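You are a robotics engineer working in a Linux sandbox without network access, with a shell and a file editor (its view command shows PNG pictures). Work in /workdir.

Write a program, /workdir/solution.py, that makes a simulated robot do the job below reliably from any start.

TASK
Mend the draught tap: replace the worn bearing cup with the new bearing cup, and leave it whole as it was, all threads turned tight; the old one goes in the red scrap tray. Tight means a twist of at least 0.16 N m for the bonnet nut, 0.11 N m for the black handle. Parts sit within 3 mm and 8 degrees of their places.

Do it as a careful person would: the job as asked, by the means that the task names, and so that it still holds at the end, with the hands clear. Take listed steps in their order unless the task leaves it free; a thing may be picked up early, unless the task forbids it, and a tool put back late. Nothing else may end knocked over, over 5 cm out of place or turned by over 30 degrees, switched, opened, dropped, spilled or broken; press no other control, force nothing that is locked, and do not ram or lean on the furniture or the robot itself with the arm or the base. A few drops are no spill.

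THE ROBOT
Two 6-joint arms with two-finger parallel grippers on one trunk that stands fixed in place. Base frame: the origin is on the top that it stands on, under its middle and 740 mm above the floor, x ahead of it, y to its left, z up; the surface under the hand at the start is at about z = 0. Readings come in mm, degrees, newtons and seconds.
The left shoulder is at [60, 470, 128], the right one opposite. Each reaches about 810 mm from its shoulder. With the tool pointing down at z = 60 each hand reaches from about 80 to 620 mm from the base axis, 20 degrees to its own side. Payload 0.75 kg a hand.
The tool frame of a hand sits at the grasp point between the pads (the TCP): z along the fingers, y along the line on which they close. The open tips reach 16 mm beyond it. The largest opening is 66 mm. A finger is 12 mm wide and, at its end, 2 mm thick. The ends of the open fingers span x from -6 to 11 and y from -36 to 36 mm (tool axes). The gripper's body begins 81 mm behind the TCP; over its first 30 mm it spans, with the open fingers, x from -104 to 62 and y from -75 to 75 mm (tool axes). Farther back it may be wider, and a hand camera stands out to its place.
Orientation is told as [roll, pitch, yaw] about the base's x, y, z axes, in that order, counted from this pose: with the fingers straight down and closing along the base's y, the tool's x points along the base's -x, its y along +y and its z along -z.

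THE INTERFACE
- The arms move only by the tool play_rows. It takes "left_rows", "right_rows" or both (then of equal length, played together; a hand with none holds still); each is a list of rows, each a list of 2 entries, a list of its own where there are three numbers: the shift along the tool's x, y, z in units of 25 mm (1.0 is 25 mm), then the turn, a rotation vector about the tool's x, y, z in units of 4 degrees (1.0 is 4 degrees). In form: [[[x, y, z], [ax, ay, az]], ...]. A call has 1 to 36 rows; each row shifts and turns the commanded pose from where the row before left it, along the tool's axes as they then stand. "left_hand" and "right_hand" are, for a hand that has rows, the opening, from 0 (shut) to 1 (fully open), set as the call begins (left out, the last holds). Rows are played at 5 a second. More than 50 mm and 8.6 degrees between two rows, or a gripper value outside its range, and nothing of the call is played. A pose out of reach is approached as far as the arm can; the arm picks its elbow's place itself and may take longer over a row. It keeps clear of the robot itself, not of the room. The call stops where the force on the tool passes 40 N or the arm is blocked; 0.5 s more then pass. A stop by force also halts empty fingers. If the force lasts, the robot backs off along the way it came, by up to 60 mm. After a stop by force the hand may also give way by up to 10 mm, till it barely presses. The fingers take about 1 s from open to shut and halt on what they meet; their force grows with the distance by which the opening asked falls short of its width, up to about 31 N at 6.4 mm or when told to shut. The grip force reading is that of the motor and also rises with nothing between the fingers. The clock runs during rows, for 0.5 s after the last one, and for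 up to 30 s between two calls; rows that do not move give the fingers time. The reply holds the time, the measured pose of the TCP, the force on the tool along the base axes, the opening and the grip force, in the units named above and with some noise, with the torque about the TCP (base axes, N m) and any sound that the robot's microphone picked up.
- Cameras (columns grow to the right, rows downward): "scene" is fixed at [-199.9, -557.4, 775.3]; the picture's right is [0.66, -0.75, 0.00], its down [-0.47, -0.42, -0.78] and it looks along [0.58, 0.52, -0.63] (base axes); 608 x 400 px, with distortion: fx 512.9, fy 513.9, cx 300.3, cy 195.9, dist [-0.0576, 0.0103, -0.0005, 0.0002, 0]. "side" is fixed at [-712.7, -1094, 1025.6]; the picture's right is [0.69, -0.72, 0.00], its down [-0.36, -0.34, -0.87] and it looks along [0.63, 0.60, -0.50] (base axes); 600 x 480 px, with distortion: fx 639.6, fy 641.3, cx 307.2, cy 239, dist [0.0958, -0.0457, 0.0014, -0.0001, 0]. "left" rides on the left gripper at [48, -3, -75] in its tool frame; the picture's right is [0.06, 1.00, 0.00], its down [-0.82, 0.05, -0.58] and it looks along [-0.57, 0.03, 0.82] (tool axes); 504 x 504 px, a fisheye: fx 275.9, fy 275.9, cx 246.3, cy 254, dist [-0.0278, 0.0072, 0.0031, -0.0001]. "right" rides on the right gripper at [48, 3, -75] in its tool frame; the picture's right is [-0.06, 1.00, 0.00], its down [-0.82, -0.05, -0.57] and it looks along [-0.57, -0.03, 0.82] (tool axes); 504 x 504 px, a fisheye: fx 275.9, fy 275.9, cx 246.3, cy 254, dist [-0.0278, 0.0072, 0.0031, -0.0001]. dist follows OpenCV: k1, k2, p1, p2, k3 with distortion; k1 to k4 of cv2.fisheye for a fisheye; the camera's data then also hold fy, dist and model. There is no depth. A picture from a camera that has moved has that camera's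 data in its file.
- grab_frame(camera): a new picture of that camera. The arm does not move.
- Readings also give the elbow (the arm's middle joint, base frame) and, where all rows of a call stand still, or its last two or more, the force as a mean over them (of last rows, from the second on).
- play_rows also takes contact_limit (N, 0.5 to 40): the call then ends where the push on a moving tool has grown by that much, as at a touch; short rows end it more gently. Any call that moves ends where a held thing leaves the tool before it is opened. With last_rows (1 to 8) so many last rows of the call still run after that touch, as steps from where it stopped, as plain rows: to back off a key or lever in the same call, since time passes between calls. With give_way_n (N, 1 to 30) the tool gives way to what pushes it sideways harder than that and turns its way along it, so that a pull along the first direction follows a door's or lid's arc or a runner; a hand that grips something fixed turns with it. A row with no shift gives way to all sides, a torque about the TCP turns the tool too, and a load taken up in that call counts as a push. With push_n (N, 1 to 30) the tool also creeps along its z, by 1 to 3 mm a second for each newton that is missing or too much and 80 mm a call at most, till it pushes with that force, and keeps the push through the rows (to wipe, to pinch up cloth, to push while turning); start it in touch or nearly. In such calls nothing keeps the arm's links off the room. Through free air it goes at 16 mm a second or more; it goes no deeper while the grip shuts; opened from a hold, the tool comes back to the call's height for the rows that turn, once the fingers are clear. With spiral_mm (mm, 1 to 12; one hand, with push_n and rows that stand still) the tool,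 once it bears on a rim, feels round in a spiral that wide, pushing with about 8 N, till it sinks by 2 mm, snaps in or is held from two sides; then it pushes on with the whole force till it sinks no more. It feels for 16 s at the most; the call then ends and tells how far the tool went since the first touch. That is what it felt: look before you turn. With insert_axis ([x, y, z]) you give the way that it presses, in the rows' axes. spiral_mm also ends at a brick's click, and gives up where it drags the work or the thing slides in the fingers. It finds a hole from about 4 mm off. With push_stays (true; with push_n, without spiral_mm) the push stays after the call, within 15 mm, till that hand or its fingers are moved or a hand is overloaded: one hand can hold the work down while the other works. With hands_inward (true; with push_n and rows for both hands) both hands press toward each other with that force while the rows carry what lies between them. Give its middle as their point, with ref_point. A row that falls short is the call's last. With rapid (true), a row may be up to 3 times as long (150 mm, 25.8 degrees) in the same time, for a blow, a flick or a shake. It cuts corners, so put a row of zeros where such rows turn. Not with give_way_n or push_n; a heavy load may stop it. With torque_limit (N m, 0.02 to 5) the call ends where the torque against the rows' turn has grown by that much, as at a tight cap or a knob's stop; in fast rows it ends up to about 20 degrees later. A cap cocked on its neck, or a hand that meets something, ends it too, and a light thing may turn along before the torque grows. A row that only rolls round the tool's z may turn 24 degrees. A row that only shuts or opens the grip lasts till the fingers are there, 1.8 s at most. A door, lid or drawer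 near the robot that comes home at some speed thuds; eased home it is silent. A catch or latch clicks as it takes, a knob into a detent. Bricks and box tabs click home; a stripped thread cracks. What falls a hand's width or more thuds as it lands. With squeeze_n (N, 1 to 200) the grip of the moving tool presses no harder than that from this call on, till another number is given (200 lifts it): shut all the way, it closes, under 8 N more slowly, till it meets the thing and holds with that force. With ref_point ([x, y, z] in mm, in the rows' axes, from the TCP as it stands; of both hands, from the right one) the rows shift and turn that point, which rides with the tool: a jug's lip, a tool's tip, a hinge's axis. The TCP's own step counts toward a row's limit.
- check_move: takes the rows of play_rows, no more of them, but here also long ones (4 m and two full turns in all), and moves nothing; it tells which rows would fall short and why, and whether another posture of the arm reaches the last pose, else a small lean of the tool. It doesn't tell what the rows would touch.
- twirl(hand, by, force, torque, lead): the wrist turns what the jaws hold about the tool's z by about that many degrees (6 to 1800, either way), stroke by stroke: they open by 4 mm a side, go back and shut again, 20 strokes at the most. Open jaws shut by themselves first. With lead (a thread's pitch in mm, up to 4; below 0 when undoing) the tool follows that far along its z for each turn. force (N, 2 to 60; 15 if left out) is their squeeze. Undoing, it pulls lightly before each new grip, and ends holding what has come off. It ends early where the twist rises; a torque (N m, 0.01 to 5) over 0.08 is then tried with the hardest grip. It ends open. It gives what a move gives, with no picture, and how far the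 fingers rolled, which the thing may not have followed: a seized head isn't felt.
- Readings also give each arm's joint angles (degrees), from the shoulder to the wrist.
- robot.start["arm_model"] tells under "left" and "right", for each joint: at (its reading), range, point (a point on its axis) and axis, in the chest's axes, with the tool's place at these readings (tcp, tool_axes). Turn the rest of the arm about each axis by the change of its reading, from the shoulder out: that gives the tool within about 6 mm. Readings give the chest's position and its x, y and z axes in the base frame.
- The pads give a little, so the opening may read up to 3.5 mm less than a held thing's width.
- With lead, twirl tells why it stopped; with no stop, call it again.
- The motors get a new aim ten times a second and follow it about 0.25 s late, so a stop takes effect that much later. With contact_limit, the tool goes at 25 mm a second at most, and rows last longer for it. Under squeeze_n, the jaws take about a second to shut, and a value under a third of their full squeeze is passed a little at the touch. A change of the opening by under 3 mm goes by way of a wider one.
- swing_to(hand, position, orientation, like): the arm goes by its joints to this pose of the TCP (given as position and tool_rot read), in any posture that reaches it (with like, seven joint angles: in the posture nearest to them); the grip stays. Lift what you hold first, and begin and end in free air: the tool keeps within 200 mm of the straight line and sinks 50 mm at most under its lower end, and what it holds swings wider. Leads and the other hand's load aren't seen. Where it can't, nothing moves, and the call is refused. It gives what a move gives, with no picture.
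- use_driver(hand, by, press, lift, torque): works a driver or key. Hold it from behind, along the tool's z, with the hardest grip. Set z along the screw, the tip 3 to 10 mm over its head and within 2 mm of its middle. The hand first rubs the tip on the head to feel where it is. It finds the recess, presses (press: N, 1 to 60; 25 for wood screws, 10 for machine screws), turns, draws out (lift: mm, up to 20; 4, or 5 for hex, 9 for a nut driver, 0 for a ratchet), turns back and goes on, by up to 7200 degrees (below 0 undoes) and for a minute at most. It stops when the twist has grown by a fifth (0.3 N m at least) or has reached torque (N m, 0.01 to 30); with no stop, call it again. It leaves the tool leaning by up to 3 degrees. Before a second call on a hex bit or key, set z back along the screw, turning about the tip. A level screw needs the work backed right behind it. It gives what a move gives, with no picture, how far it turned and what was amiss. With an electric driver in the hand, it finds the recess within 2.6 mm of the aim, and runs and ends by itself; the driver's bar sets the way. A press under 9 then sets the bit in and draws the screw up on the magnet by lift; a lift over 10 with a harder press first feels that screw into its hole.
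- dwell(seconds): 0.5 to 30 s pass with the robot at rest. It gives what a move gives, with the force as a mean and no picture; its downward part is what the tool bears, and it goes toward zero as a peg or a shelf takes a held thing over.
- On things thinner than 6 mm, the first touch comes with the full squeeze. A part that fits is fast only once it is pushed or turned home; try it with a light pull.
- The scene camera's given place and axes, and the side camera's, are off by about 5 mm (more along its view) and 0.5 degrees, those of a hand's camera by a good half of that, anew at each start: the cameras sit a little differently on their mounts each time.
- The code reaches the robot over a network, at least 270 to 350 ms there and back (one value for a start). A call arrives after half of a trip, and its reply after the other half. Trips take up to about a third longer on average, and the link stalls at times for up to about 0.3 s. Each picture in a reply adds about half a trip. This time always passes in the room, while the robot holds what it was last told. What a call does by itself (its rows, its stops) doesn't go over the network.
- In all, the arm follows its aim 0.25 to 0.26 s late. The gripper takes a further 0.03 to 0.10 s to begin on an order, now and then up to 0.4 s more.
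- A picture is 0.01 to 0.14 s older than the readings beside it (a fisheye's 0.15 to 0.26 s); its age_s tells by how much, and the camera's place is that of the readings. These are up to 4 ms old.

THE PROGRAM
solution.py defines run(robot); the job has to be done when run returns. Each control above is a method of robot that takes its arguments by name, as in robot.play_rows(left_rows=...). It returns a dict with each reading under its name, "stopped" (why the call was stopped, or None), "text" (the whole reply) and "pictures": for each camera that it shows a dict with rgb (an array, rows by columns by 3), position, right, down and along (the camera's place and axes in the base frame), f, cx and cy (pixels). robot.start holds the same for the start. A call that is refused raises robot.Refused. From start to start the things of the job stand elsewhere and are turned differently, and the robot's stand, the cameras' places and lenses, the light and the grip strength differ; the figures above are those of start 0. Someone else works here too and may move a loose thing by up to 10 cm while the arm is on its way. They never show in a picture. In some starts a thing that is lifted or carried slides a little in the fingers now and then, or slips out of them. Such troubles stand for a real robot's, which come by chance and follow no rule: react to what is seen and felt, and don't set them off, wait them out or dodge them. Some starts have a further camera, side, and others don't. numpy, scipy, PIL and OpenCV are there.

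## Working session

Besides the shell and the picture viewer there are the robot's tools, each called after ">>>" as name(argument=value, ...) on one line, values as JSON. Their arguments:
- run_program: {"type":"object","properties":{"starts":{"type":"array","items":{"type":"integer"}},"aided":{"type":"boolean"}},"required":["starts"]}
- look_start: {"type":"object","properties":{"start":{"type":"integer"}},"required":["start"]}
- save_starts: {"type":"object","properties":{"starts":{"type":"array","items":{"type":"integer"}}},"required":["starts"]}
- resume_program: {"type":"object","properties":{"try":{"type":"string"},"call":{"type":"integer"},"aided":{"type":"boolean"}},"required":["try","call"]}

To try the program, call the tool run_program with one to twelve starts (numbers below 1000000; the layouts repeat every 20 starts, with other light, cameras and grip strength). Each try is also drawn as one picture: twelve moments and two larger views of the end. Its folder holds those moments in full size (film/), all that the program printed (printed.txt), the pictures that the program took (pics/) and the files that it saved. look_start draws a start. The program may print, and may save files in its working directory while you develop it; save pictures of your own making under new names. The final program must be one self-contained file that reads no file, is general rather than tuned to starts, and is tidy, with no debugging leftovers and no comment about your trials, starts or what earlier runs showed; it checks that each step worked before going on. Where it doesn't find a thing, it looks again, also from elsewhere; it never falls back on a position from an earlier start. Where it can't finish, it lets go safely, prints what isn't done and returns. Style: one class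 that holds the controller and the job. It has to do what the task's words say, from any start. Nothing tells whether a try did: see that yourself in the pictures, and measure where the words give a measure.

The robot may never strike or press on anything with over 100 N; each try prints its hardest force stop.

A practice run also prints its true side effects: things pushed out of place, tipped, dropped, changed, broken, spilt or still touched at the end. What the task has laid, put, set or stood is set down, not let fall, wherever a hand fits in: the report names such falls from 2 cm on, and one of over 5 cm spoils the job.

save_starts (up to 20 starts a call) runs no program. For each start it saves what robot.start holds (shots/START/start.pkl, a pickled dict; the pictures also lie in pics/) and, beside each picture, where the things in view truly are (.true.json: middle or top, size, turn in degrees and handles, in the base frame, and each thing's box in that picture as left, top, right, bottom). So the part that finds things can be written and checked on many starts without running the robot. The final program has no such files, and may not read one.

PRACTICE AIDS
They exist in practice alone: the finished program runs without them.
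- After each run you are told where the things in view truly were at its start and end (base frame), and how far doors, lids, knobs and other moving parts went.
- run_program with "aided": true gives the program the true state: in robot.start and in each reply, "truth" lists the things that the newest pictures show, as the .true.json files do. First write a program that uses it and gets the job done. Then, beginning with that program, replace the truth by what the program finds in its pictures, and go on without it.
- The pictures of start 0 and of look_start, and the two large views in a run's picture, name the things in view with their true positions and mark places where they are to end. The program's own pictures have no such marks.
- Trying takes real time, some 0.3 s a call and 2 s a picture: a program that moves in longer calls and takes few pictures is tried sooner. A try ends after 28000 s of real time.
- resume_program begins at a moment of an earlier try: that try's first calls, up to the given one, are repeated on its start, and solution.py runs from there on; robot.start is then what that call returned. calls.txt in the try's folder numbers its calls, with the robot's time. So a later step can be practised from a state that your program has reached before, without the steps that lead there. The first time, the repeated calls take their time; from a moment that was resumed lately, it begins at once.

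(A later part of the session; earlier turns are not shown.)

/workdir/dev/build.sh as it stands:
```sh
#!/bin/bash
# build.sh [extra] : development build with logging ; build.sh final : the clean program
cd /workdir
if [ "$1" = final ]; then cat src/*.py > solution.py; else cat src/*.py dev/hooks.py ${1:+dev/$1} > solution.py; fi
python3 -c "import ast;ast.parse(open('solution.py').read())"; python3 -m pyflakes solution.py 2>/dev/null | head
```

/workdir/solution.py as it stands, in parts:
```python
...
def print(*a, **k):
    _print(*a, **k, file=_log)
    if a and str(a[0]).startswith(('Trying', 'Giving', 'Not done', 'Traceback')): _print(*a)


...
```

```bash
cd /workdir; cat src/20_cam.py
```

```text
# ---------------------------------------------------------------- pictures

def make_view(picture):
    """A picture with its lens and pose; colours are divided by that of the green table."""
    rgb = picture["rgb"].astype(np.float32) + 2
    pixels = rgb[::4, ::4].reshape(-1, 3)
    pixels = pixels[(pixels[:, 1] > 35) & (pixels[:, 1] < 254)]
    greenness = pixels[:, 1] / (pixels[:, 0] + pixels[:, 2])
    table = np.median(pixels[greenness > np.percentile(greenness, 75)], 0)
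    colour = rgb / table
    axes = square_up(np.transpose([picture["right"], picture["down"], picture["along"]]))
    return SimpleNamespace(
        colour=colour, white=257 / table, pose=frame(axes, picture["position"]),
        focal=np.array([picture["f"], picture.get("fy", picture["f"])]),
        centre=np.array([picture["cx"], picture["cy"]]),
        dist=np.array(picture.get("dist", np.zeros(5)), float), fisheye=picture.get("model") == "fisheye")


def altered(record, **changes):
    return SimpleNamespace(**{**vars(record), **changes})


def hues(view):
    """The view with most of its brightness taken out, so that chrome stands out by its outline alone."""
    colour = ndimage.gaussian_filter(view.colour, (0.5, 0.5, 0))
    green = colour[..., 1:2]
    return altered(view, colour=np.dstack([2 * colour[..., ::2] / (green + 0.05), 0.3 * np.log(green + 0.1)]))


def is_table(colour):
    red, green, blue = np.moveaxis(colour, -1, 0)
    return (np.abs(red / green - 1) < 0.14) & (np.abs(blue / green - 1) < 0.1) & (green > 0.3)


def lens_scale(view, angle):
    return 1 + sum(k * angle ** (2 * n + 2) for n, k in enumerate(view.dist[:4]))


def project(view, points, pose=None):
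    pose = view.pose if pose is None else pose
    local = (np.asarray(points, float) - pose[:3, 3]) @ pose[:3, :3]
    if view.fisheye:
        radius = np.linalg.norm(local[..., :2], axis=-1, keepdims=True) + 1e-9
        angle = np.minimum(np.arctan2(radius, local[..., 2:]), 1.6)
        flat = local[..., :2] / radius * angle * lens_scale(view, angle)
    else:
        flat = np.clip(local[..., :2] / np.maximum(local[..., 2:], 1), -1.5, 1.5)
        square = (flat ** 2).sum(-1, keepdims=True)
        flat = flat * (1 + view.dist[0] * square + view.dist[1] * square ** 2)
    return flat * view.focal + view.centre


def rays(view, pixels):
    seen = (np.asarray(pixels, float) - view.centre) / view.focal
    size = np.linalg.norm(seen, axis=-1, keepdims=True) + 1e-9
    true = size
    for _ in range(6):
        true = size / (lens_scale(view, true) if view.fisheye
                       else 1 + view.dist[0] * true ** 2 + view.dist[1] * true ** 4)
    angle = true if view.fisheye else np.arctan(true)
    return np.concatenate([seen / size * np.sin(angle), np.cos(angle)], -1) @ view.pose[:3, :3].T


def on_level(view, pixels, height):
    direction = rays(view, pixels)
    return view.pose[:3, 3] + direction * (height - view.pose[2, 3]) / np.minimum(direction[..., 2:], -1e-3)


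def in_picture(view, pixels, margin=6):
    height, width = view.colour.shape[:2]
    inside = (pixels > margin).all(-1) & (pixels < [width - 1 - margin, height - 1 - margin]).all(-1)
    return inside & (np.linalg.norm(pixels - view.centre, axis=-1) < (285 - margin if view.fisheye else 1e4))


def sample(image, pixels):
    if image.ndim == 3:
        return np.stack([sample(image[..., k], pixels) for k in range(image.shape[2])], -1)
    return ndimage.map_coordinates(image, [pixels[..., 1], pixels[..., 0]], order=1, mode="nearest")


def outline_normals(view, points, tangents, inner, pose=None):
    """Pixels of outline points and the picture's normals there, pointing away from the inner points."""
    pixels = project(view, points, pose)
    along = unit(project(view, points + 0.1 * tangents, pose) - pixels)
    normals = np.stack([along[:, 1], -along[:, 0]], 1)
    return pixels, normals * np.sign(((pixels - project(view, inner, pose)) * normals).sum(1, keepdims=True))


def find_edges(image, pixels, normals, reach):
    """Along each normal, the place within reach where the image rises most steeply, and that slope."""
    step, pad = 0.25, 6
    offsets = np.arange(-reach - pad * step, reach + pad * step + 1e-6, step)
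    profiles = sample(image, pixels[:, None] + normals[:, None] * offsets[:, None])
    slopes = ndimage.gaussian_filter1d(profiles, 0.6 / step, axis=1, order=1, mode="nearest") / step
    if slopes.ndim == 3:
        slopes = np.linalg.norm(slopes, axis=-1)
    best, index = slopes[:, pad:-pad].argmax(1) + pad, np.arange(len(pixels))
    before, peak, after = (slopes[index, best + k] for k in (-1, 0, 1))
    found = offsets[best] + step * np.clip(0.5 * (before - after) / (before - 2 * peak + after - 1e-9), -1, 1)
    return pixels + normals * found[:, None], peak * ((peak >= before) & (peak >= after))


def bright_spot(image, pixel, radius):
    """The middle of the bright spot near a pixel, and how far it stands out."""
    grid = np.mgrid[-1:1:25j, -1:1:25j].reshape(2, -1).T
    grid = grid[np.linalg.norm(grid, axis=1) <= 1]
    rim = np.linalg.norm(grid, axis=1) > 0.8
    for _ in range(5):
        values = sample(image, pixel + radius * grid)
        ground = np.median(values[rim])
        contrast = np.percentile(values, 95) - ground
        weights = np.clip((values - ground) / (contrast + 1e-6) - 0.15, 0, 0.4) + 1e-9
        pixel = pixel + radius * weights @ grid / weights.sum()
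    return pixel, contrast if np.percentile(values[rim], 85) - ground < 0.5 * contrast else 0


# ---------------------------------------------------------------- the fingers and the stand as landmarks

def finger_outline(opening):
    """Points on the outline of both fingers as the hand's camera sees it, with tangents and inner points."""
    points, tangents = [], []
    for side in (-1, 1):
        face = side * opening / 2
        for start, direction, steps in (
                ([-0.93, face, TIP], [-0.167, 0, -1], np.linspace(3, 50, 12)),
                ([-0.93, face, TIP], [1, 0, 0], np.linspace(2, 7.8, 6)),
                ([8.81, face + side * 1.69, TIP], [0.263, side * 0.207, -1], np.linspace(3, 35, 12))):
            points += [np.add(start, np.multiply(direction, s)) for s in steps]
            tangents += [direction] * len(steps)
    points = np.array(points)
    inner = np.c_[np.full(len(points), 5.0), np.sign(points[:, 1]) * opening / 2, np.minimum(points[:, 2], 8)]
    return points, np.array(tangents, float), inner


def fit_mount(arm, views):
    """Learn where the camera sits on the hand from the outline of the open fingers in some pictures."""
    lens = views[0]
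    shade = np.log(np.max([view.colour[..., 1] for view in views], 0) + 0.25)
    points, tangents, inner = finger_outline(FULL_OPENING)
    pixels, normals = outline_normals(lens, points, tangents, inner, arm.camera)
    shifts = np.mgrid[-7:7.1:0.7, -6:6.1:0.75, -11:11.1:1.0].reshape(3, -1).T
    trials, smooth = project(lens, points - shifts[:, None], arm.camera), ndimage.gaussian_filter(shade, 1)
    contrast = np.clip(sample(smooth, trials + 2.5 * normals) - sample(smooth, trials - 2.5 * normals), -1, 0.7)
    mount, prior = np.r_[0, 0, 0, shifts[contrast.sum(1).argmax()]], arm.covariance[MOUNT, MOUNT]
    for reach in (4, 2, 1.5):
        pixels, normals = outline_normals(lens, points, tangents, inner, nudged(arm.camera, mount))
        found, slopes = find_edges(np.exp(shade / 2), pixels, normals, reach)
        good = slopes > 0.05

        def misses(change):
            return ((project(lens, points, nudged(arm.camera, change)) - found) * normals).sum(1)[good] / 0.4
        mount, posterior = robust_fit(misses, mount, PLAY_SPREAD / 10, arm.errors[MOUNT], np.linalg.inv(prior), reach)
    if (np.abs(misses(mount)) < 1.5).sum() < 0.7 * len(points):
        return False
    learn(arm, np.eye(len(arm.errors))[MOUNT], prior, mount - arm.errors[MOUNT], posterior)
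    return True


def stand_marks(view, pose, reach):
    """Screws and edges of the stand near their expected pixels: points, pixels, normals and weights."""
    green, marks = view.colour[..., 1], []
    for screw in SCREWS:
        pixel = project(view, screw, pose)
        if in_picture(view, pixel, 10):
            found, contrast = bright_spot(green, pixel, 6.5 * view.focal[0] / np.linalg.norm(screw - pose[:3, 3]))
            if contrast > 0.25 and np.linalg.norm(found - pixel) < reach + 1:
                marks += [(screw, found, normal, 1 / 0.3) for normal in np.eye(2)]
    points, outward = rectangle(*PLATE, 8)
    points[((pose[:3, 3] - points) * outward).sum(1) > 0, 2] = 0
    pixels, normals = outline_normals(view, points, np.cross(outward, UP), points - outward, pose)
    found, slopes = find_edges(green, pixels, normals, reach)
    inside = sample(view.colour, found - 3.5 * normals)
    good = (in_picture(view, pixels) & (slopes > 0.05) & is_table(sample(view.colour, found + 3 * normals))
            & ~is_table(inside) & (inside[:, 1] > 0.17))
    marks += [(p, f, n, 1 / 0.6) for p, f, n in zip(points[good], found[good], normals[good])]
    return [np.array(column) for column in zip(*marks)] if marks else None


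def fit_stand(view, prior, start=np.zeros(6), reaches=(6, 3, 2)):
    """The change of the view's pose that lays the stand over its picture, or None where too little shows."""
    change = start
    for reach in reaches:
        marks = stand_marks(view, nudged(view.pose, change), reach)
        if marks is None:
            return None
        points, found, normals, weights = marks

        def misses(trial):
            return ((project(view, points, nudged(view.pose, trial)) - found) * normals).sum(1) * weights
        change, posterior = robust_fit(misses, change, PLAY_SPREAD / 10, 0, np.linalg.inv(prior), reach / 2)
    agree = np.abs(misses(change)) < 1.5
    if agree.sum() < 16 or agree.mean() < 0.6:
        return None
    return SimpleNamespace(change=change, posterior=posterior, support=int(agree.sum()))


def locate(arm, view, start=None):
    """Set the view's pose on the bench from the arm's model and, where the stand shows, learn from it."""
    view.pose = true_camera(arm, view.joints, arm.errors)
    slope = jacobian(lambda errors: difference(true_camera(arm, view.joints, errors), view.pose),
                     arm.errors, ERROR_SPREAD / 100)
    prior = slope @ arm.covariance @ slope.T + np.diag(PLAY_SPREAD ** 2)
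    fit = view.fit = fit_stand(view, prior, np.zeros(6) if start is None else difference(start, view.pose))
    if fit is not None:
        learn(arm, slope, prior, fit.change, fit.posterior)
        view.pose = nudged(view.pose, fit.change)
    view.tool = view.pose @ np.linalg.inv(nudged(arm.camera, arm.errors[MOUNT]))
    return fit


def find_plates(view):
    """Search a picture, posed in the base frame, for the stand's plate, which looks the same after a half turn.
    Gives the base's and the camera's bench poses for each way in which it may stand."""
    grey = view.colour.min(2)
    spots = ndimage.gaussian_filter(grey, 1.2) - ndimage.gaussian_filter(grey, 3.5)
    rows, columns = np.nonzero((spots == ndimage.maximum_filter(spots, 7)) & (spots > 0.05))
    pixels = np.c_[columns, rows].astype(float)
    angles = np.linspace(0, 2 * np.pi, 12, endpoint=False)
    places = on_level(view, pixels, PLATE[4])
    around = sample(view.colour, project(view, places[:, None] + 7.5 * np.c_[np.cos(angles), np.sin(angles), 0 * angles]))
    plain = (~is_table(around) & (np.abs(around[..., 0] / around[..., 2] - 1) < 0.25)).mean(1) > 0.7
    keep = plain & (np.linalg.norm(places[:, :2] - [300, 0], axis=1) < 450) & (around[..., 1].std(1) < 0.15)
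    order = np.argsort(-spots[rows, columns][keep])[:30]
    pixels, places = pixels[keep][order], places[keep][order]
    guesses = {}
    for (i, j), (a, b) in itertools.product(itertools.permutations(range(len(places)), 2), ((0, 1), (1, 2))):
        seen, true = places[j] - places[i], SCREWS[b] - SCREWS[a]
        if abs(np.linalg.norm(seen) / np.linalg.norm(true) - 1) > 0.13:
            continue
        turn = rotation(UP * (np.arctan2(true[1], true[0]) - np.arctan2(seen[1], seen[0])))
        bench = frame(turn, (SCREWS[a] + SCREWS[b] - turn @ (places[i] + places[j])) / 2)
        distances = np.linalg.norm(apply(bench, places)[:, None] - SCREWS, axis=2)
        pairs = tuple((k, distances[:, k].argmin()) for k in range(4) if distances[:, k].min() < 14)
        if len(pairs) >= 3 or max(i, j) < 4:
            guesses[pairs] = bench
    prior = np.diag(np.r_[np.radians([3, 3, 6]), 25, 25, 6] ** 2)
    for pairs, bench in guesses.items():
        screws, spots_used = map(list, zip(*pairs))
        trial = altered(view, pose=bench @ view.pose)
        change, _ = robust_fit(
            lambda c: (project(trial, SCREWS[screws], nudged(trial.pose, c)) - pixels[spots_used]).ravel(),
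            np.zeros(6), PLAY_SPREAD / 10, 0, np.linalg.inv(prior), 10)
        fit = fit_stand(trial, prior, change, (4, 2))
        if fit is not None and fit.support >= 28:
            yield bench, nudged(trial.pose, fit.change)


def find_tap(arm, views):
    """Learn the bench's place from some pictures. Tells whether they agree on it, and on which way round the tap stands:
    the right way, nothing bright shows where the dark handle and back plate should be."""
    solid = np.array([[6 * np.cos(a), 6 * np.sin(a), z] for a in range(6) for z in range(165, 211, 9)]
                     + [[62, y, z] for y in range(-20, 21, 8) for z in range(55, 86, 6)], float)

    def agreement(trial, first, camera):
        fitted = [first] if locate(trial, first, camera) else []
        fitted += [view for view in views if view is not first and locate(trial, view)]
        gaps, turned_gaps = (sum(share(view, is_table(view.colour) | (view.colour[..., 0] > 1), points) for view in fitted)
                             for points in (solid, apply(HALF_TURN, solid)))
        return sum(view.fit.support for view in fitted) - 30 * gaps, turned_gaps - gaps
    ways = [(turn @ bench, view, turn @ camera) for view in views
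            for bench, camera in find_plates(altered(view, pose=true_camera(arm, view.joints, arm.errors)))
            for turn in (np.eye(4), HALF_TURN)]
    scores = [agreement(altered(arm, bench=bench), view, camera) for bench, view, camera in ways]
    support, lead = max(scores, default=(0, 0))
    if support < 20 * len(views) or lead < 0.3:
        return False
    arm.bench, view, camera = ways[scores.index((support, lead))]
    agreement(arm, view, camera)
    return True
```

```bash
cd /workdir; cat src/25_parts.py; dev/build.sh final; awk 'length>130' solution.py | wc -l; python3 - <<'E'
import re,ast,collections
s=open('/workdir/solution.py').read()
t=ast.parse(s)
names=[n.name for n in ast.walk(t) if isinstance(n,(ast.FunctionDef,ast.ClassDef))]+[x.id for n in t.body if isinstance(n,ast.Assign) for g in n.targets for x in ast.walk(g) if isinstance(x,ast.Name)]
c=collections.Counter(re.findall(r'\w+',s))
print('unused:',[n for n in names if c[n]<2])
print(re.findall(r'.*(?:open\(|imwrite|imread|pickle|truth|\.save|np\.load|start \d|trial).*',s))
E
```

```text
# ---------------------------------------------------------------- the parts and the tray

def circle(radius, height, angles):
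    return np.stack([radius * np.cos(angles), radius * np.sin(angles), height + 0 * angles], -1)


def has_tint(colour, tint):
    red, green, blue = np.moveaxis(colour, -1, 0)
    return np.all([(low < value) & (value < high)
                   for value, (low, high) in zip((red / green, blue / green, green), tint)], 0)


def tinted(view, part):
    """The pixels that have the part's colour, or its glare."""
    glare = (view.colour > 0.88 * view.white).sum(2) >= 2
    return has_tint(view.colour, part.tint) | (glare & part.shiny)


def unhidden(view, points):
    """Which points the fingers do not hide."""
    eye, local = (apply(np.linalg.inv(view.tool), p) for p in (view.pose[:3, 3], points))
    clear = True
    for face in (11, -4):
        way = (face - eye[0]) / np.minimum(local[..., 0] - eye[0], -1e-6)
        hit = eye + way[..., None] * (local - eye)
        clear &= (way > 1) | (np.abs(hit[..., 1]) < view.opening / 2 - 1) | (hit[..., 2] > TIP + 1)
    return clear


def share(view, mask, points):
    """The share of the points, along their last axis, that are seen to fall on the mask."""
    pixels = project(view, points)
    return (sample(mask.astype(np.float32), pixels) * in_picture(view, pixels, 2) * unhidden(view, points)).mean(-1)


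def rim_points(part, pose, eye):
    """Points on the rims that show from the eye, and their tangents, in the part's own frame."""
    x, y, _ = apply(np.linalg.inv(pose), eye)
    points = []
    for radius, height, bearing, half in part.rims:
        flank = np.degrees(np.arccos(min(1, radius / np.hypot(x, y))))
        if bearing == 0 and half < 180:
            half = max(1, min(half, flank - 5))
        angles = bearing + np.linspace(-half, half, int(half * radius / 30)) if half else np.array([-flank, flank])
        points += list(circle(radius, height, np.arctan2(y, x) + np.radians(angles)))
    return np.array(points), np.cross(UP, points)


def fit_part(view, part, pose, spread, trials, shown=None):
    """Lay the part's rims over the picture's edges: first the best of some trial changes of its pose, then
    a fit within the spread. Gives the new pose and the share of the rims that lie on an edge."""
    points, tangents = rim_points(part, pose, view.pose[:3, 3])
    if shown is not None:
        visible = shown(apply(pose, points))
        points, tangents = points[visible], tangents[visible]

    def outline(change):
        placed = nudged(pose, change)
        return outline_normals(view, apply(placed, points), tangents @ placed[:3, :3].T, apply(placed, points * UP))
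    _, normals = outline(np.zeros(6))
    arms = points @ pose[:3, :3].T
    tried = project(view, pose[:3, 3] + arms + np.cross(trials[:, None, :3], arms) + trials[:, None, 3:])
    steps = np.linalg.norm(sample(view.colour, tried + 1.3 * normals) - sample(view.colour, tried - 1.3 * normals), axis=-1)
    change = trials[(np.sqrt(np.minimum(steps, 0.6)).mean(1) - 0.003 * ((trials / spread) ** 2).sum(1)).argmax()]
    for reach in (2.5, 1.5):
        pixels, normals = outline(change)
        found, slopes = find_edges(view.colour, pixels, normals, reach)
        good = (slopes > 0.03) & in_picture(view, pixels)

        def misses(trial):
            return ((project(view, apply(nudged(pose, trial), points)) - found) * normals).sum(1)[good] / 0.7
        change, _ = robust_fit(misses, change, PLAY_SPREAD / 10, 0, np.diag(spread ** -2.0), 1)
    return nudged(pose, change), (np.abs(misses(change)) < 1.3).sum() / len(points)


def fit_upright(view, part, foot, reach, rise=0.3):
    """Where an upright part's foot is, within reach and rise of a guess, and the fit's support."""
    steps = np.linspace(-reach, reach, 2 * int(reach / 0.6) + 1)
    shifts = np.array(list(itertools.product(steps, steps, np.arange(-int(rise), rise))))
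    spread = np.r_[0.002, 0.002, 0.002, reach, reach, rise]
    pose, support = fit_part(view, part, frame(origin=foot), spread, np.pad(shifts, ((0, 0), (3, 0))))
    return pose[:3, 3], support


def fit_held(view, part, expected):
    """A held part's pose in the tool's frame, near the expected one, and the fit's support."""
    own = altered(view, pose=np.linalg.inv(view.tool) @ view.pose)
    tilt, ahead, along = np.mgrid[-0.18:0.18:7j, -5:5:21j, -6:6:13j].reshape(3, -1)
    trials = np.c_[0 * tilt, tilt, 0 * tilt, ahead + tilt * expected[2, 3], 0 * tilt, along]
    spread = np.r_[0.01, 0.03, 0.003, 2 + 0.02 * expected[2, 3], 0.4, 1.5]
    return fit_part(own, part, expected, spread, trials, lambda points: np.abs(points[:, 1]) < 0.82 * part.radius)


def find_held(view, part, expected):
    """A held part's pose in the tool's frame, even if it has slid along the fingers; else the expected one."""
    best = (0.45, expected)
    for slide in range(-70, 80, 10):
        if slide == 0 or TIP - 2 < expected[2, 3] + slide < TIP + part.height:
            hold, support = fit_held(view, part, shifted(expected, UP * slide))
            best = max(best, (support - 0.08 * (slide != 0), hold), key=lambda fit: fit[0])
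    return best[1]


def face_ring(part):
    return circle(part.face, part.height, np.linspace(0, 2 * np.pi, 14, False))


def spot_part(view, part, near, reach, ground=None):
    """Places within reach of a point where the part seems to stand on the table: (score up to 1, foot), best first."""
    mask = tinted(view, part)
    ground = (is_table(view.colour) if ground is None else ground) & ~mask
    rows, columns = np.nonzero(ndimage.binary_closing(mask, iterations=2 + int(2 * part.face)))
    tops = on_level(view, np.c_[columns, rows], part.height)
    seen = (level_distance(tops, near) < reach) & (level_distance(tops, view.pose[:3, 3]) < 2 * view.pose[2, 3])
    feet = np.pad(np.unique(np.round(tops[seen, :2] / 2), axis=0) * 2, ((0, 0), (0, 1)))
    feet = feet[share(view, mask, feet[:, None] + face_ring(part)) > 0.45]
    sight = feet - view.pose[:3, 3]
    angles = np.arctan2(sight[:, 1:2], sight[:, :1]) + np.linspace(-1.6, 1.6, 9)
    radius = part.radius + 1.5 + np.linalg.norm(sight, axis=1, keepdims=True) / 130
    scores = (share(view, mask, feet[:, None] + face_ring(part)) ** 2
              * (0.15 + 0.85 * share(view, ground, feet[:, None] + circle(radius, part.height, angles)))
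              * (0.15 + 0.85 * share(view, ground, feet[:, None] + circle(radius, 0, angles + np.pi))))
    spots = []
    while len(spots) < 4 and scores.max(initial=0) > 0.15:
        apart = level_distance(feet, feet[scores.argmax()])
        spots.append((scores.max(), feet[(apart < 8) & (scores > 0.93 * scores.max())].mean(0)))
        scores = scores * (apart > 2 * part.radius)
    return spots


def confirm_part(view, part, guesses):
    """The foot of the part where a close picture shows it standing on the table near one of some guesses, or None."""
    mask, best = tinted(view, part), (0.42, None)
    for guess in guesses:
        foot, support = fit_upright(view, part, guess * [1, 1, 0], 6)
        if support > best[0] and (support > 0.68 or share(view, mask, foot + face_ring(part)) > 0.4):
            best = (support, foot)
    return best[1]


def lump(part):
    """A stand-in with which spot_part finds a part that lies on its side."""
    return part._replace(radius=np.hypot(part.radius, part.height / 2), height=1.6 * part.radius,
                         face=min(part.radius, part.height / 2) / 2)


def grain(view):
    """How clearly each pixel lies on an edge, and which way that faces: a complex number of twice the angle."""
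    down, right = (ndimage.gaussian_filter(np.sqrt(view.colour), (0.7, 0.7, 0), order) for order in np.eye(3, dtype=int)[:2])
    squares = (right + 1j * down) ** 2
    return ndimage.gaussian_filter(squares.sum(2), 0.7) / (ndimage.gaussian_filter(np.abs(squares).sum(2), 0.7) + 0.001)


def lying(part):
    """The part with the rims that show when it lies on its side."""
    if part is HANDLE:
        rims = [(radius, height, 0, 60) for radius, height, _, half in part.rims if half] + [(9.8, 0, 0, 60)]
        return part._replace(rims=rims + [(9.8 if z < 15 else 8.1 + 0.07 * z, z, 90, 0) for z in range(3, 68, 4)])
    ends = [(16.8, 0), (16.8, 25.5), (15, 30)] if part is NUT else [(part.radius - 0.3, z) for z in (0, part.height)]
    flanks = [(part.radius, z, 90, 0) for z in np.linspace(0.15, 0.8, 8) * part.height]
    return part._replace(rims=[(radius, z, 0, 65) for radius, z in ends] + flanks)


def how_it_lies(views, part, near):
    """The middle of a part on the table and the way from its foot to its top, from some close pictures, or None."""
    ways = [(part, np.eye(3))] + [(UPTURNED_NUT, np.eye(3))] * (part is NUT)
    ways += [(lying(part), rotation(UP * yaw) @ rotation([0, np.pi / 2, 0]))
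             for yaw in np.radians(np.arange(0, 360 if part.thread else 180, 6))]
    grains, fits = [grain(view) for view in views], []
    for shape, axes in ways:
        stands = axes[2, 2] > 0.5
        reach = 10 if stands else 7 + part.height // 4
        shifts = np.mgrid[-reach:reach + 1, -10:11].reshape(2, -1).T @ [np.cross(axes[:, 1], UP), axes[:, 1]]
        middle = near * [1, 1, 0] + UP * (part.height if stands else part.width + 1) / 2
        pose, scores = frame(axes, middle - axes[:, 2] * part.height / 2), 0
        for view, field in zip(views, grains):
            points, tangents = rim_points(shape, pose, view.pose[:3, 3])
            facing = outline_normals(view, apply(pose, points), tangents @ axes.T, apply(pose, points * UP))[1] @ [1, 1j]
            pixels = np.clip(project(view, apply(pose, points) + shifts[:, None]).round().astype(int), 0, len(field) - 1)
            scores = scores + (field[pixels[..., 1], pixels[..., 0]] / facing ** 2).real.mean(1) / len(views)
        fits.append((scores.max(), middle + shifts[scores.argmax()], -UP if shape is UPTURNED_NUT else axes[:, 2]))
    score, middle, axis = max(fits, key=lambda fit: fit[0])
    ring = middle * [1, 1, 0] + face_ring(part if abs(axis[2]) > 0.5 else lump(part))
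    around = middle + circle(lump(part).radius + 4, 0, np.arange(0, 6.2, 0.3))
    shown, beyond = (np.mean([share(view, tinted(view, part), points) for view in views]) for points in (ring, around))
    return (middle, axis) if score > 0.3 and shown > 0.4 and beyond < 0.3 else None


def on_chart(field, points):
    """The values of a field over the chart under some points."""
    return sample(field, (np.atleast_2d(points)[..., 1::-1] - CHART[0, 0, 1::-1]) / CELL).reshape(np.shape(points)[:-1])


def distance_to(cells):
    """A field over the chart: how far it is to the nearest of some cells."""
    return CELL * ndimage.distance_transform_edt(~cells) if cells.any() else np.full(cells.shape, 500.0)


def find_tray(view):
    """The middle of the red tray where a picture shows enough of its outline, or None."""
    red = ndimage.binary_closing(has_tint(view.colour, RED) | has_tint(view.colour, PINK), iterations=2)
    depth = distance_to(share(view, red, CHART[:, :, None] + np.outer([2, 14, 26], UP)) <= 0.9)
    if depth.max() < 15:
        return None
    rim, outward = rectangle(*TRAY, 12)
    middle, grid = CHART[depth == depth.max()][0], np.mgrid[-6:7, -6:7, 0:1].reshape(3, -1).T
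    for step in (6, 1.5):
        middles, best = middle + step * grid, -np.inf
        for yaw in np.radians(np.arange(0, 180, 9)):
            points, normals = middles[:, None] + rim @ rotation(UP * yaw).T, outward @ rotation(UP * yaw).T
            inner, outer = points - 4 * normals, points + 5 * normals
            outer[((view.pose[:3, 3] - points) * normals).sum(-1) > 0, 2] = 0
            scores = (share(view, red, inner) + share(view, ~red, outer)) / 2 - share(view, ~red, inner) - share(view, red, outer)
            if scores.max() > best:
                best, middle = scores.max(), middles[scores > scores.max() - 0.01].mean(0)
    return middle if best > 0.4 else None


def shows_in_tray(view, part, tray):
    """Whether a picture shows the part standing or lying on the tray's floor."""
    floor = has_tint(view.colour, PINK)
    return any(score > 0.35 for shape in (part, lump(part)) for score, _ in spot_part(view, shape, tray, 70, floor))
0
unused: ['__init__']
['    trials, smooth = project(lens, points - shifts[:, None], arm.camera), ndimage.gaussian_filter(shade, 1)', '    contrast = np.clip(sample(smooth, trials + 2.5 * normals) - sample(smooth, trials - 2.5 * normals), -1, 0.7)', '        def misses(trial):', '            return ((project(view, points, nudged(view.pose, trial)) - found) * normals).sum(1) * weights', '        trial = altered(view, pose=bench @ view.pose)', '            lambda c: (project(trial, SCREWS[screws], nudged(trial.pose, c)) - pixels[spots_used]).ravel(),', '        fit = fit_stand(trial, prior, change, (4, 2))', '            yield bench, nudged(trial.pose, fit.change)', '    def agreement(trial, first, camera):', '        fitted = [first] if locate(trial, first, camera) else []', '        fitted += [view for view in views if view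 is not first and locate(trial, view)]', 'def fit_part(view, part, pose, spread, trials, shown=None):', '    """Lay the part\'s rims over the picture\'s edges: first the best of some trial changes of its pose, then', '    tried = project(view, pose[:3, 3] + arms + np.cross(trials[:, None, :3], arms) + trials[:, None, 3:])', '    change = trials[(np.sqrt(np.minimum(steps, 0.6)).mean(1) - 0.003 * ((trials / spread) ** 2).sum(1)).argmax()]', '        def misses(trial):', '            return ((project(view, apply(nudged(pose, trial), points)) - found) * normals).sum(1)[good] / 0.7', '    trials = np.c_[0 * tilt, tilt, 0 * tilt, ahead + tilt * expected[2, 3], 0 * tilt, along]', '    return fit_part(own, part, expected, spread, trials, lambda points: np.abs(points[:, 1]) < 0.82 * part.radius)']
```

```bash
cd /workdir; cp -r src dev/src_045; cp solution.py dev/final_045.py; grep -c "class " solution.py; tail -8 solution.py
```

```text
3


def run(robot):
    mender = TapMender(robot)
    try:
        mender.mend()
    except (Mishap, Unfinished, robot.Refused) as trouble:
        mender.give_up(trouble)
```

>>> run_program(starts=[212,213,214,215,216,217,218,219,220,221,222,223])

```text
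start 212: the program ran to its end; ended at 964 s after 463 calls; force stops 0; side effects: none; picture: runs/045_start212/film.png
truly, at the start (base frame, mm): new bearing cup middle [249.0, -122.0, 9.0], turned -133.0 degrees; brass collar middle [245.0, -30.0, 130.0], turned -90.0 degrees; bonnet nut middle [245.0, -30.0, 109.0], turned -90.0 degrees; black handle middle [245.0, -30.0, 174.0], turned -90.0 degrees; tap scrap top [206.0, -290.0, 4.0], turned 140.0 degrees; leaflet middle [474.0, -260.0, 133.0], turned -106.0 degrees; red scrap tray middle [206.0, -290.0, 14.0], turned 140.0 degrees; peg board middle [245.0, 220.0, 16.0], turned -90.0 degrees
truly, at the end (base frame, mm): new bearing cup middle [245.0, -30.0, 103.0], turned -89.0 degrees; brass collar middle [245.0, -30.0, 130.0], turned -91.0 degrees; bonnet nut middle [245.0, -30.0, 109.0], turned 8.0 degrees; black handle middle [245.0, -30.0, 174.0], turned -38.0 degrees; worn bearing cup middle [208.0, -286.0, 13.0], turned -134.0 degrees; tap scrap top [207.0, -289.0, 4.0], turned 140.0 degrees; red scrap tray middle [207.0, -289.0, 14.0], turned 140.0 degrees; leaflet middle [474.0, -260.0, 133.0], turned -106.0 degrees; peg board middle [245.0, 220.0, 16.0], turned -90.0 degrees

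start 213: the program ran to its end; ended at 1051 s after 497 calls; force stops 0; side effects: none; picture: runs/045_start213/film.png
truly, at the start (base frame, mm): new bearing cup middle [308.0, 131.0, 9.0], turned 32.0 degrees; brass collar middle [345.0, 20.0, 130.0], turned -90.0 degrees; bonnet nut middle [345.0, 20.0, 109.0], turned -90.0 degrees; black handle middle [345.0, 20.0, 174.0], turned -90.0 degrees; tap scrap top [344.0, -223.0, 4.0], turned -14.0 degrees; red scrap tray middle [344.0, -223.0, 14.0], turned -14.0 degrees; peg board middle [345.0, 270.0, 16.0], turned -90.0 degrees; leaflet middle [628.0, -176.0, 133.0], turned -92.0 degrees
truly, at the end (base frame, mm): new bearing cup middle [345.0, 20.0, 104.0], turned -41.0 degrees; brass collar middle [345.0, 20.0, 131.0], turned -90.0 degrees; bonnet nut middle [345.0, 20.0, 109.0], turned -89.0 degrees; black handle middle [345.0, 20.0, 174.0], turned -85.0 degrees; worn bearing cup middle [347.0, -223.0, 13.0], turned -56.0 degrees; tap scrap top [344.0, -223.0, 4.0], turned -14.0 degrees; peg board middle [345.0, 270.0, 16.0], turned -90.0 degrees; red scrap tray middle [344.0, -223.0, 14.0], turned -14.0 degrees

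start 214: the program ran to its end; ended at 994 s after 472 calls; force stops 0; side effects: none; picture: runs/045_start214/film.png
truly, at the start (base frame, mm): new bearing cup middle [348.0, 161.0, 9.0], turned 24.0 degrees; brass collar middle [345.0, 70.0, 130.0], turned -90.0 degrees; bonnet nut middle [345.0, 70.0, 109.0], turned -90.0 degrees; black handle middle [345.0, 70.0, 174.0], turned -90.0 degrees; tap scrap top [231.0, -100.0, 4.0], turned -123.0 degrees; red scrap tray middle [231.0, -100.0, 14.0], turned -123.0 degrees; peg board middle [345.0, 320.0, 16.0], turned -90.0 degrees; leaflet middle [595.0, -99.0, 133.0], turned -92.0 degrees
truly, at the end (base frame, mm): new bearing cup middle [345.0, 70.0, 103.0], turned -25.0 degrees; brass collar middle [345.0, 70.0, 130.0], turned -92.0 degrees; bonnet nut middle [345.0, 70.0, 109.0], turned -92.0 degrees; black handle middle [345.0, 70.0, 174.0], turned -88.0 degrees; worn bearing cup middle [229.0, -105.0, 13.0], turned -72.0 degrees; tap scrap top [231.0, -100.0, 4.0], turned -123.0 degrees; peg board middle [345.0, 320.0, 16.0], turned -90.0 degrees; red scrap tray middle [231.0, -100.0, 14.0], turned -123.0 degrees

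start 215: the program ran to its end; ended at 1064 s after 497 calls; force stops 0; side effects: none; picture: runs/045_start215/film.png
truly, at the start (base frame, mm): new bearing cup middle [331.0, 54.0, 9.0], turned -127.0 degrees; brass collar middle [345.0, -30.0, 130.0], turned -90.0 degrees; bonnet nut middle [345.0, -30.0, 109.0], turned -90.0 degrees; black handle middle [345.0, -30.0, 174.0], turned -90.0 degrees; tap scrap top [223.0, -132.0, 4.0], turned 97.0 degrees; red scrap tray middle [223.0, -132.0, 14.0], turned 97.0 degrees; peg board middle [345.0, 220.0, 16.0], turned -90.0 degrees; leaflet middle [528.0, -318.0, 133.0], turned -82.0 degrees
truly, at the end (base frame, mm): ball lever middle [345.0, -30.0, 111.0], turned -93.0 degrees; new bearing cup middle [345.0, -30.0, 103.0], turned 80.0 degrees; brass collar middle [345.0, -30.0, 130.0], turned -90.0 degrees; bonnet nut middle [345.0, -30.0, 109.0], turned 21.0 degrees; black handle middle [345.0, -30.0, 174.0], turned -26.0 degrees; worn bearing cup middle [224.0, -130.0, 13.0], turned -105.0 degrees; tap scrap top [223.0, -132.0, 4.0], turned 97.0 degrees; leaflet middle [528.0, -318.0, 133.0], turned -82.0 degrees; peg board middle [345.0, 220.0, 16.0], turned -90.0 degrees; red scrap tray middle [223.0, -132.0, 14.0], turned 97.0 degrees

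start 216: the program ran to its end; ended at 1026 s after 481 calls; force stops 0; side effects: none; picture: runs/045_start216/film.png
truly, at the start (base frame, mm): new bearing cup middle [479.0, 39.0, 9.0], turned 70.0 degrees; brass collar middle [345.0, 70.0, 130.0], turned -90.0 degrees; bonnet nut middle [345.0, 70.0, 109.0], turned -90.0 degrees; black handle middle [345.0, 70.0, 174.0], turned -90.0 degrees; tap scrap top [419.0, -44.0, 4.0], turned 7.0 degrees; peg board middle [345.0, 320.0, 16.0], turned -90.0 degrees; red scrap tray middle [419.0, -44.0, 14.0], turned 7.0 degrees; leaflet middle [617.0, -103.0, 133.0], turned -93.0 degrees
truly, at the end (base frame, mm): new bearing cup middle [345.0, 70.0, 103.0], turned -128.0 degrees; brass collar middle [345.0, 70.0, 130.0], turned -88.0 degrees; bonnet nut middle [345.0, 70.0, 109.0], turned -43.0 degrees; black handle middle [345.0, 70.0, 174.0], turned -152.0 degrees; worn bearing cup middle [420.0, -48.0, 13.0], turned -55.0 degrees; tap scrap top [420.0, -44.0, 4.0], turned 7.0 degrees; peg board middle [345.0, 320.0, 16.0], turned -90.0 degrees

start 217: the program ran to its end; ended at 954 s after 469 calls; force stops 0; side effects: none; picture: runs/045_start217/film.png
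truly, at the start (base frame, mm): new bearing cup middle [285.0, -84.0, 9.0], turned 88.0 degrees; brass collar middle [345.0, 70.0, 130.0], turned -90.0 degrees; bonnet nut middle [345.0, 70.0, 109.0], turned -90.0 degrees; black handle middle [345.0, 70.0, 174.0], turned -90.0 degrees; tap scrap top [407.0, -76.0, 4.0], turned 29.0 degrees; red scrap tray middle [407.0, -76.0, 14.0], turned 29.0 degrees; peg board middle [345.0, 320.0, 16.0], turned -90.0 degrees; leaflet middle [635.0, -124.0, 133.0], turned -99.0 degrees
truly, at the end (base frame, mm): new bearing cup middle [345.0, 70.0, 103.0], turned 72.0 degrees; brass collar middle [345.0, 70.0, 130.0], turned -90.0 degrees; bonnet nut middle [345.0, 70.0, 109.0], turned -35.0 degrees; black handle middle [345.0, 70.0, 174.0], turned -95.0 degrees; worn bearing cup middle [409.0, -80.0, 13.0], turned -58.0 degrees; tap scrap top [408.0, -77.0, 4.0], turned 29.0 degrees; peg board middle [345.0, 320.0, 16.0], turned -90.0 degrees

start 218: the program ran to its end; ended at 938 s after 464 calls; force stops 0; side effects: none; picture: runs/045_start218/film.png
truly, at the start (base frame, mm): new bearing cup middle [459.0, 118.0, 9.0], turned 64.0 degrees; brass collar middle [345.0, 70.0, 130.0], turned -90.0 degrees; bonnet nut middle [345.0, 70.0, 109.0], turned -90.0 degrees; black handle middle [345.0, 70.0, 174.0], turned -90.0 degrees; tap scrap top [212.0, -127.0, 4.0], turned -87.0 degrees; red scrap tray middle [212.0, -127.0, 14.0], turned -87.0 degrees; peg board middle [345.0, 320.0, 16.0], turned -90.0 degrees; leaflet middle [478.0, -273.0, 133.0], turned -84.0 degrees
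truly, at the end (base frame, mm): new bearing cup middle [345.0, 70.0, 103.0], turned 86.0 degrees; brass collar middle [345.0, 70.0, 130.0], turned -88.0 degrees; bonnet nut middle [345.0, 70.0, 109.0], turned -42.0 degrees; black handle middle [345.0, 70.0, 174.0], turned -92.0 degrees; worn bearing cup middle [216.0, -130.0, 13.0], turned -75.0 degrees; tap scrap top [212.0, -127.0, 4.0], turned -87.0 degrees; peg board middle [345.0, 320.0, 16.0], turned -90.0 degrees; leaflet middle [478.0, -273.0, 133.0], turned -84.0 degrees; red scrap tray middle [212.0, -127.0, 14.0], turned -87.0 degrees

start 219: the program ran to its end; ended at 1055 s after 524 calls; force stops 0; side effects: none; picture: runs/045_start219/film.png
truly, at the start (base frame, mm): new bearing cup middle [410.0, -90.0, 9.0], turned 45.0 degrees; brass collar middle [345.0, 70.0, 130.0], turned -90.0 degrees; bonnet nut middle [345.0, 70.0, 109.0], turned -90.0 degrees; black handle middle [345.0, 70.0, 174.0], turned -90.0 degrees; tap scrap top [277.0, -96.0, 4.0], turned 51.0 degrees; red scrap tray middle [277.0, -96.0, 14.0], turned 51.0 degrees; peg board middle [345.0, 320.0, 16.0], turned -90.0 degrees; leaflet middle [625.0, -90.0, 133.0], turned -92.0 degrees
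truly, at the end (base frame, mm): new bearing cup middle [345.0, 70.0, 103.0], turned 55.0 degrees; brass collar middle [345.0, 70.0, 130.0], turned -90.0 degrees; bonnet nut middle [345.0, 70.0, 109.0], turned -48.0 degrees; black handle middle [345.0, 70.0, 174.0], turned -80.0 degrees; worn bearing cup middle [276.0, -95.0, 13.0], turned -73.0 degrees; tap scrap top [277.0, -96.0, 4.0], turned 51.0 degrees; peg board middle [345.0, 320.0, 16.0], turned -90.0 degrees

start 220: the program ran to its end; ended at 1065 s after 518 calls; force stops 0; side effects: none; picture: runs/045_start220/film.png
truly, at the start (base frame, mm): new bearing cup middle [401.0, -24.0, 9.0], turned 54.0 degrees; brass collar middle [345.0, 70.0, 130.0], turned -90.0 degrees; bonnet nut middle [345.0, 70.0, 109.0], turned -90.0 degrees; black handle middle [345.0, 70.0, 174.0], turned -90.0 degrees; tap scrap top [208.0, -101.0, 4.0], turned 129.0 degrees; red scrap tray middle [208.0, -101.0, 14.0], turned 129.0 degrees; peg board middle [345.0, 320.0, 16.0], turned -90.0 degrees; leaflet middle [595.0, -271.0, 133.0], turned -100.0 degrees
truly, at the end (base frame, mm): new bearing cup middle [345.0, 70.0, 103.0], turned 63.0 degrees; brass collar middle [345.0, 70.0, 131.0], turned -90.0 degrees; bonnet nut middle [345.0, 70.0, 109.0], turned -33.0 degrees; black handle middle [345.0, 70.0, 174.0], turned -99.0 degrees; worn bearing cup middle [207.0, -104.0, 13.0], turned -73.0 degrees; tap scrap top [208.0, -101.0, 4.0], turned 129.0 degrees; peg board middle [345.0, 320.0, 16.0], turned -90.0 degrees; leaflet middle [595.0, -271.0, 133.0], turned -100.0 degrees

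start 221: the program ran to its end; ended at 1088 s after 545 calls; force stops 0; side effects: none; picture: runs/045_start221/film.png
truly, at the start (base frame, mm): new bearing cup middle [357.0, -129.0, 9.0], turned 139.0 degrees; brass collar middle [245.0, 20.0, 130.0], turned -90.0 degrees; bonnet nut middle [245.0, 20.0, 109.0], turned -90.0 degrees; black handle middle [245.0, 20.0, 174.0], turned -90.0 degrees; tap scrap top [255.0, -270.0, 4.0], turned -90.0 degrees; red scrap tray middle [255.0, -270.0, 14.0], turned -90.0 degrees; leaflet middle [549.0, -196.0, 133.0], turned -89.0 degrees; peg board middle [245.0, 270.0, 16.0], turned -90.0 degrees
truly, at the end (base frame, mm): brass collar middle [245.0, 20.0, 130.0], turned -93.0 degrees; bonnet nut middle [245.0, 20.0, 109.0], turned -38.0 degrees; black handle middle [245.0, 20.0, 174.0], turned -77.0 degrees; worn bearing cup middle [255.0, -270.0, 13.0], turned -134.0 degrees; tap scrap top [255.0, -270.0, 4.0], turned -90.0 degrees; peg board middle [245.0, 270.0, 16.0], turned -90.0 degrees; red scrap tray middle [255.0, -270.0, 14.0], turned -90.0 degrees; leaflet middle [549.0, -196.0, 133.0], turned -89.0 degrees

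start 222: the program ran to its end; ended at 1072 s after 506 calls; force stops 0; side effects: none; picture: runs/045_start222/film.png
truly, at the start (base frame, mm): new bearing cup middle [393.0, -75.0, 9.0], turned 140.0 degrees; brass collar middle [345.0, 70.0, 130.0], turned -90.0 degrees; bonnet nut middle [345.0, 70.0, 109.0], turned -90.0 degrees; black handle middle [345.0, 70.0, 174.0], turned -90.0 degrees; tap scrap top [247.0, -130.0, 4.0], turned 34.0 degrees; red scrap tray middle [247.0, -130.0, 14.0], turned 34.0 degrees; peg board middle [345.0, 320.0, 16.0], turned -90.0 degrees; leaflet middle [605.0, -188.0, 133.0], turned -108.0 degrees
truly, at the end (base frame, mm): new bearing cup middle [345.0, 70.0, 103.0], turned 97.0 degrees; brass collar middle [345.0, 70.0, 130.0], turned -90.0 degrees; bonnet nut middle [345.0, 70.0, 109.0], turned -37.0 degrees; black handle middle [345.0, 70.0, 174.0], turned -73.0 degrees; worn bearing cup middle [249.0, -135.0, 13.0], turned -70.0 degrees; tap scrap top [247.0, -131.0, 4.0], turned 34.0 degrees; peg board middle [345.0, 320.0, 16.0], turned -90.0 degrees; red scrap tray middle [247.0, -131.0, 14.0], turned 34.0 degrees

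start 223: the program ran to its end; ended at 1111 s after 536 calls; force stops 0; side effects: none; picture: runs/045_start223/film.png
truly, at the start (base frame, mm): new bearing cup middle [310.0, -230.0, 9.0], turned -139.0 degrees; brass collar middle [345.0, -30.0, 130.0], turned -90.0 degrees; bonnet nut middle [345.0, -30.0, 109.0], turned -90.0 degrees; black handle middle [345.0, -30.0, 174.0], turned -90.0 degrees; tap scrap top [355.0, -320.0, 4.0], turned -90.0 degrees; red scrap tray middle [355.0, -320.0, 14.0], turned -90.0 degrees; leaflet middle [519.0, -348.0, 133.0], turned -91.0 degrees; peg board middle [345.0, 220.0, 16.0], turned -90.0 degrees
truly, at the end (base frame, mm): new bearing cup middle [345.0, -29.0, 103.0], turned -146.0 degrees; brass collar middle [345.0, -30.0, 131.0], turned -91.0 degrees; bonnet nut middle [345.0, -30.0, 109.0], turned 50.0 degrees; black handle middle [345.0, -30.0, 174.0], turned -37.0 degrees; worn bearing cup middle [353.0, -321.0, 13.0], turned -121.0 degrees; tap scrap top [355.0, -320.0, 4.0], turned -90.0 degrees; red scrap tray middle [355.0, -320.0, 14.0], turned -90.0 degrees; leaflet middle [519.0, -348.0, 133.0], turned -91.0 degrees; peg board middle [345.0, 220.0, 16.0], turned -90.0 degrees
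Trying again: the bonnet nut left the fingers.
```

```bash
cd /workdir; ls runs/045_start223 | head; ls runs/045_start223/pics | tail -4; tail -5 runs/045_start223/calls.txt | cut -c1-300; for s in $(seq 212 223); do echo -n "$s: "; cat runs/045_start$s/printed.txt | tr '\n' ' '; echo; done; cat dev/mos.py
```

```text
calls.txt
film
film.png
pics
printed.txt
solution.py
539_right.json
539_right.png
591_right.json
591_right.png
532 1102.7 s play_rows
533 1104.5 s play_rows
534 1106.2 s play_rows
535 1106.5 s grab_frame
536 1110.7 s play_rows
212: 
213: 
214: 
215: 
216: 
217: 
218: 
219: 
220: 
221: 
222: 
223: Trying again: the bonnet nut left the fingers. 
import sys,cv2,numpy as np
# mos.py out cols scale rot files...
out,cols,sc,rot=sys.argv[1],int(sys.argv[2]),float(sys.argv[3]),int(sys.argv[4])
ims=[]
for f in sys.argv[5:]:
    crop=None
    if '@' in f: f,c=f.split('@'); crop=list(map(int,c.split(',')))
    im=cv2.imread(f)
    if crop: im=im[crop[1]:crop[3],crop[0]:crop[2]]
    if rot: im=im[::-1,::-1]
    im=cv2.resize(im,None,fx=sc,fy=sc,interpolation=cv2.INTER_CUBIC if sc>1 else cv2.INTER_AREA)
    im=np.ascontiguousarray(im)
    cv2.putText(im,f.split('/')[-1][:-4],(3,14),0,0.5,(0,255,255),1)
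    ims.append(im)
H=max(i.shape[0] for i in ims);W=max(i.shape[1] for i in ims)
rows=(len(ims)+cols-1)//cols
M=np.zeros((rows*H,cols*W,3),np.uint8)
for k,i in enumerate(ims): M[k//cols*H:k//cols*H+i.shape[0],k%cols*W:k%cols*W+i.shape[1]]=i
cv2.imwrite(out,M)
```

View /workdir/runs/045_start223/film.png

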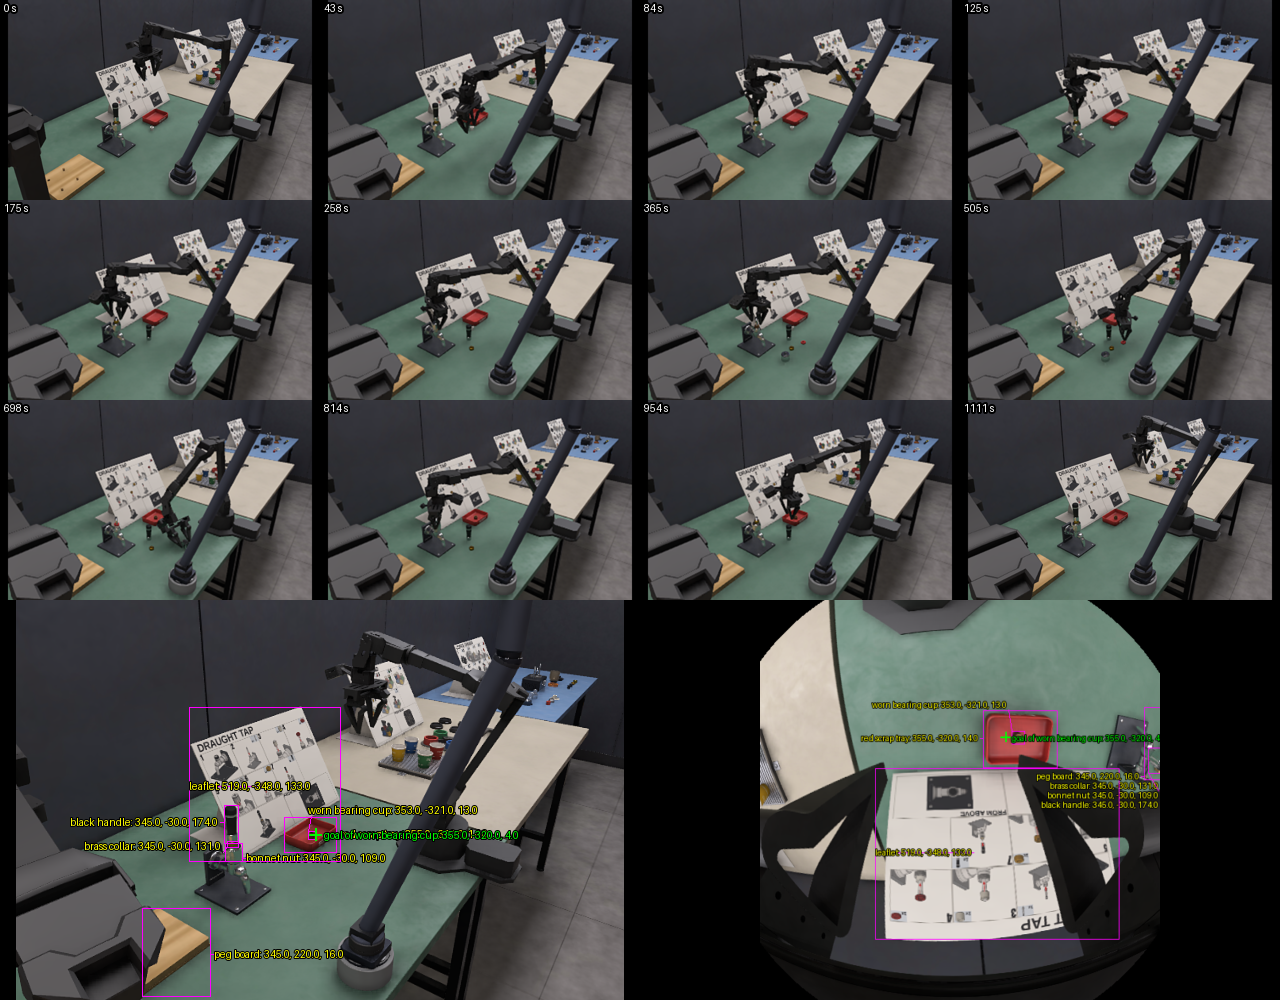

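```bash
cd /workdir; ls runs/045_start212/film; python3 - <<'E'
import cv2,glob,numpy as np
ims=[]
for s in range(212,224):
    f=cv2.imread(f'/workdir/runs/045_start{s}/film.png')[600:1000,16:624]
    f=cv2.resize(f,(456,300),interpolation=cv2.INTER_AREA); cv2.putText(f,str(s),(5,22),0,0.8,(0,255,255),2); ims.append(f)
cv2.imwrite('/workdir/dev/ends_045.png',np.vstack([np.hstack(ims[k:k+3]) for k in range(0,12,3)]))
ims=[]
for s in range(212,224):
    fs=sorted(glob.glob(f'/workdir/runs/045_start{s}/pics/*.png'),key=lambda f:int(f.split('/')[-1].split('_')[0]))
    f=cv2.imread(fs[-1])[::-1,::-1][90:430,82:422].copy(); cv2.putText(f,str(s),(5,22),0,0.8,(0,255,255),2); ims.append(f)
cv2.imwrite('/workdir/dev/lasts_045.png',np.vstack([np.hstack(ims[k:k+4]) for k in range(0,12,4)]))
E
```

```text
00_0s.png
01_44s.png
02_86s.png
03_112s.png
04_160s.png
05_231s.png
06_321s.png
07_446s.png
08_614s.png
09_720s.png
10_842s.png
11_964s.png
```

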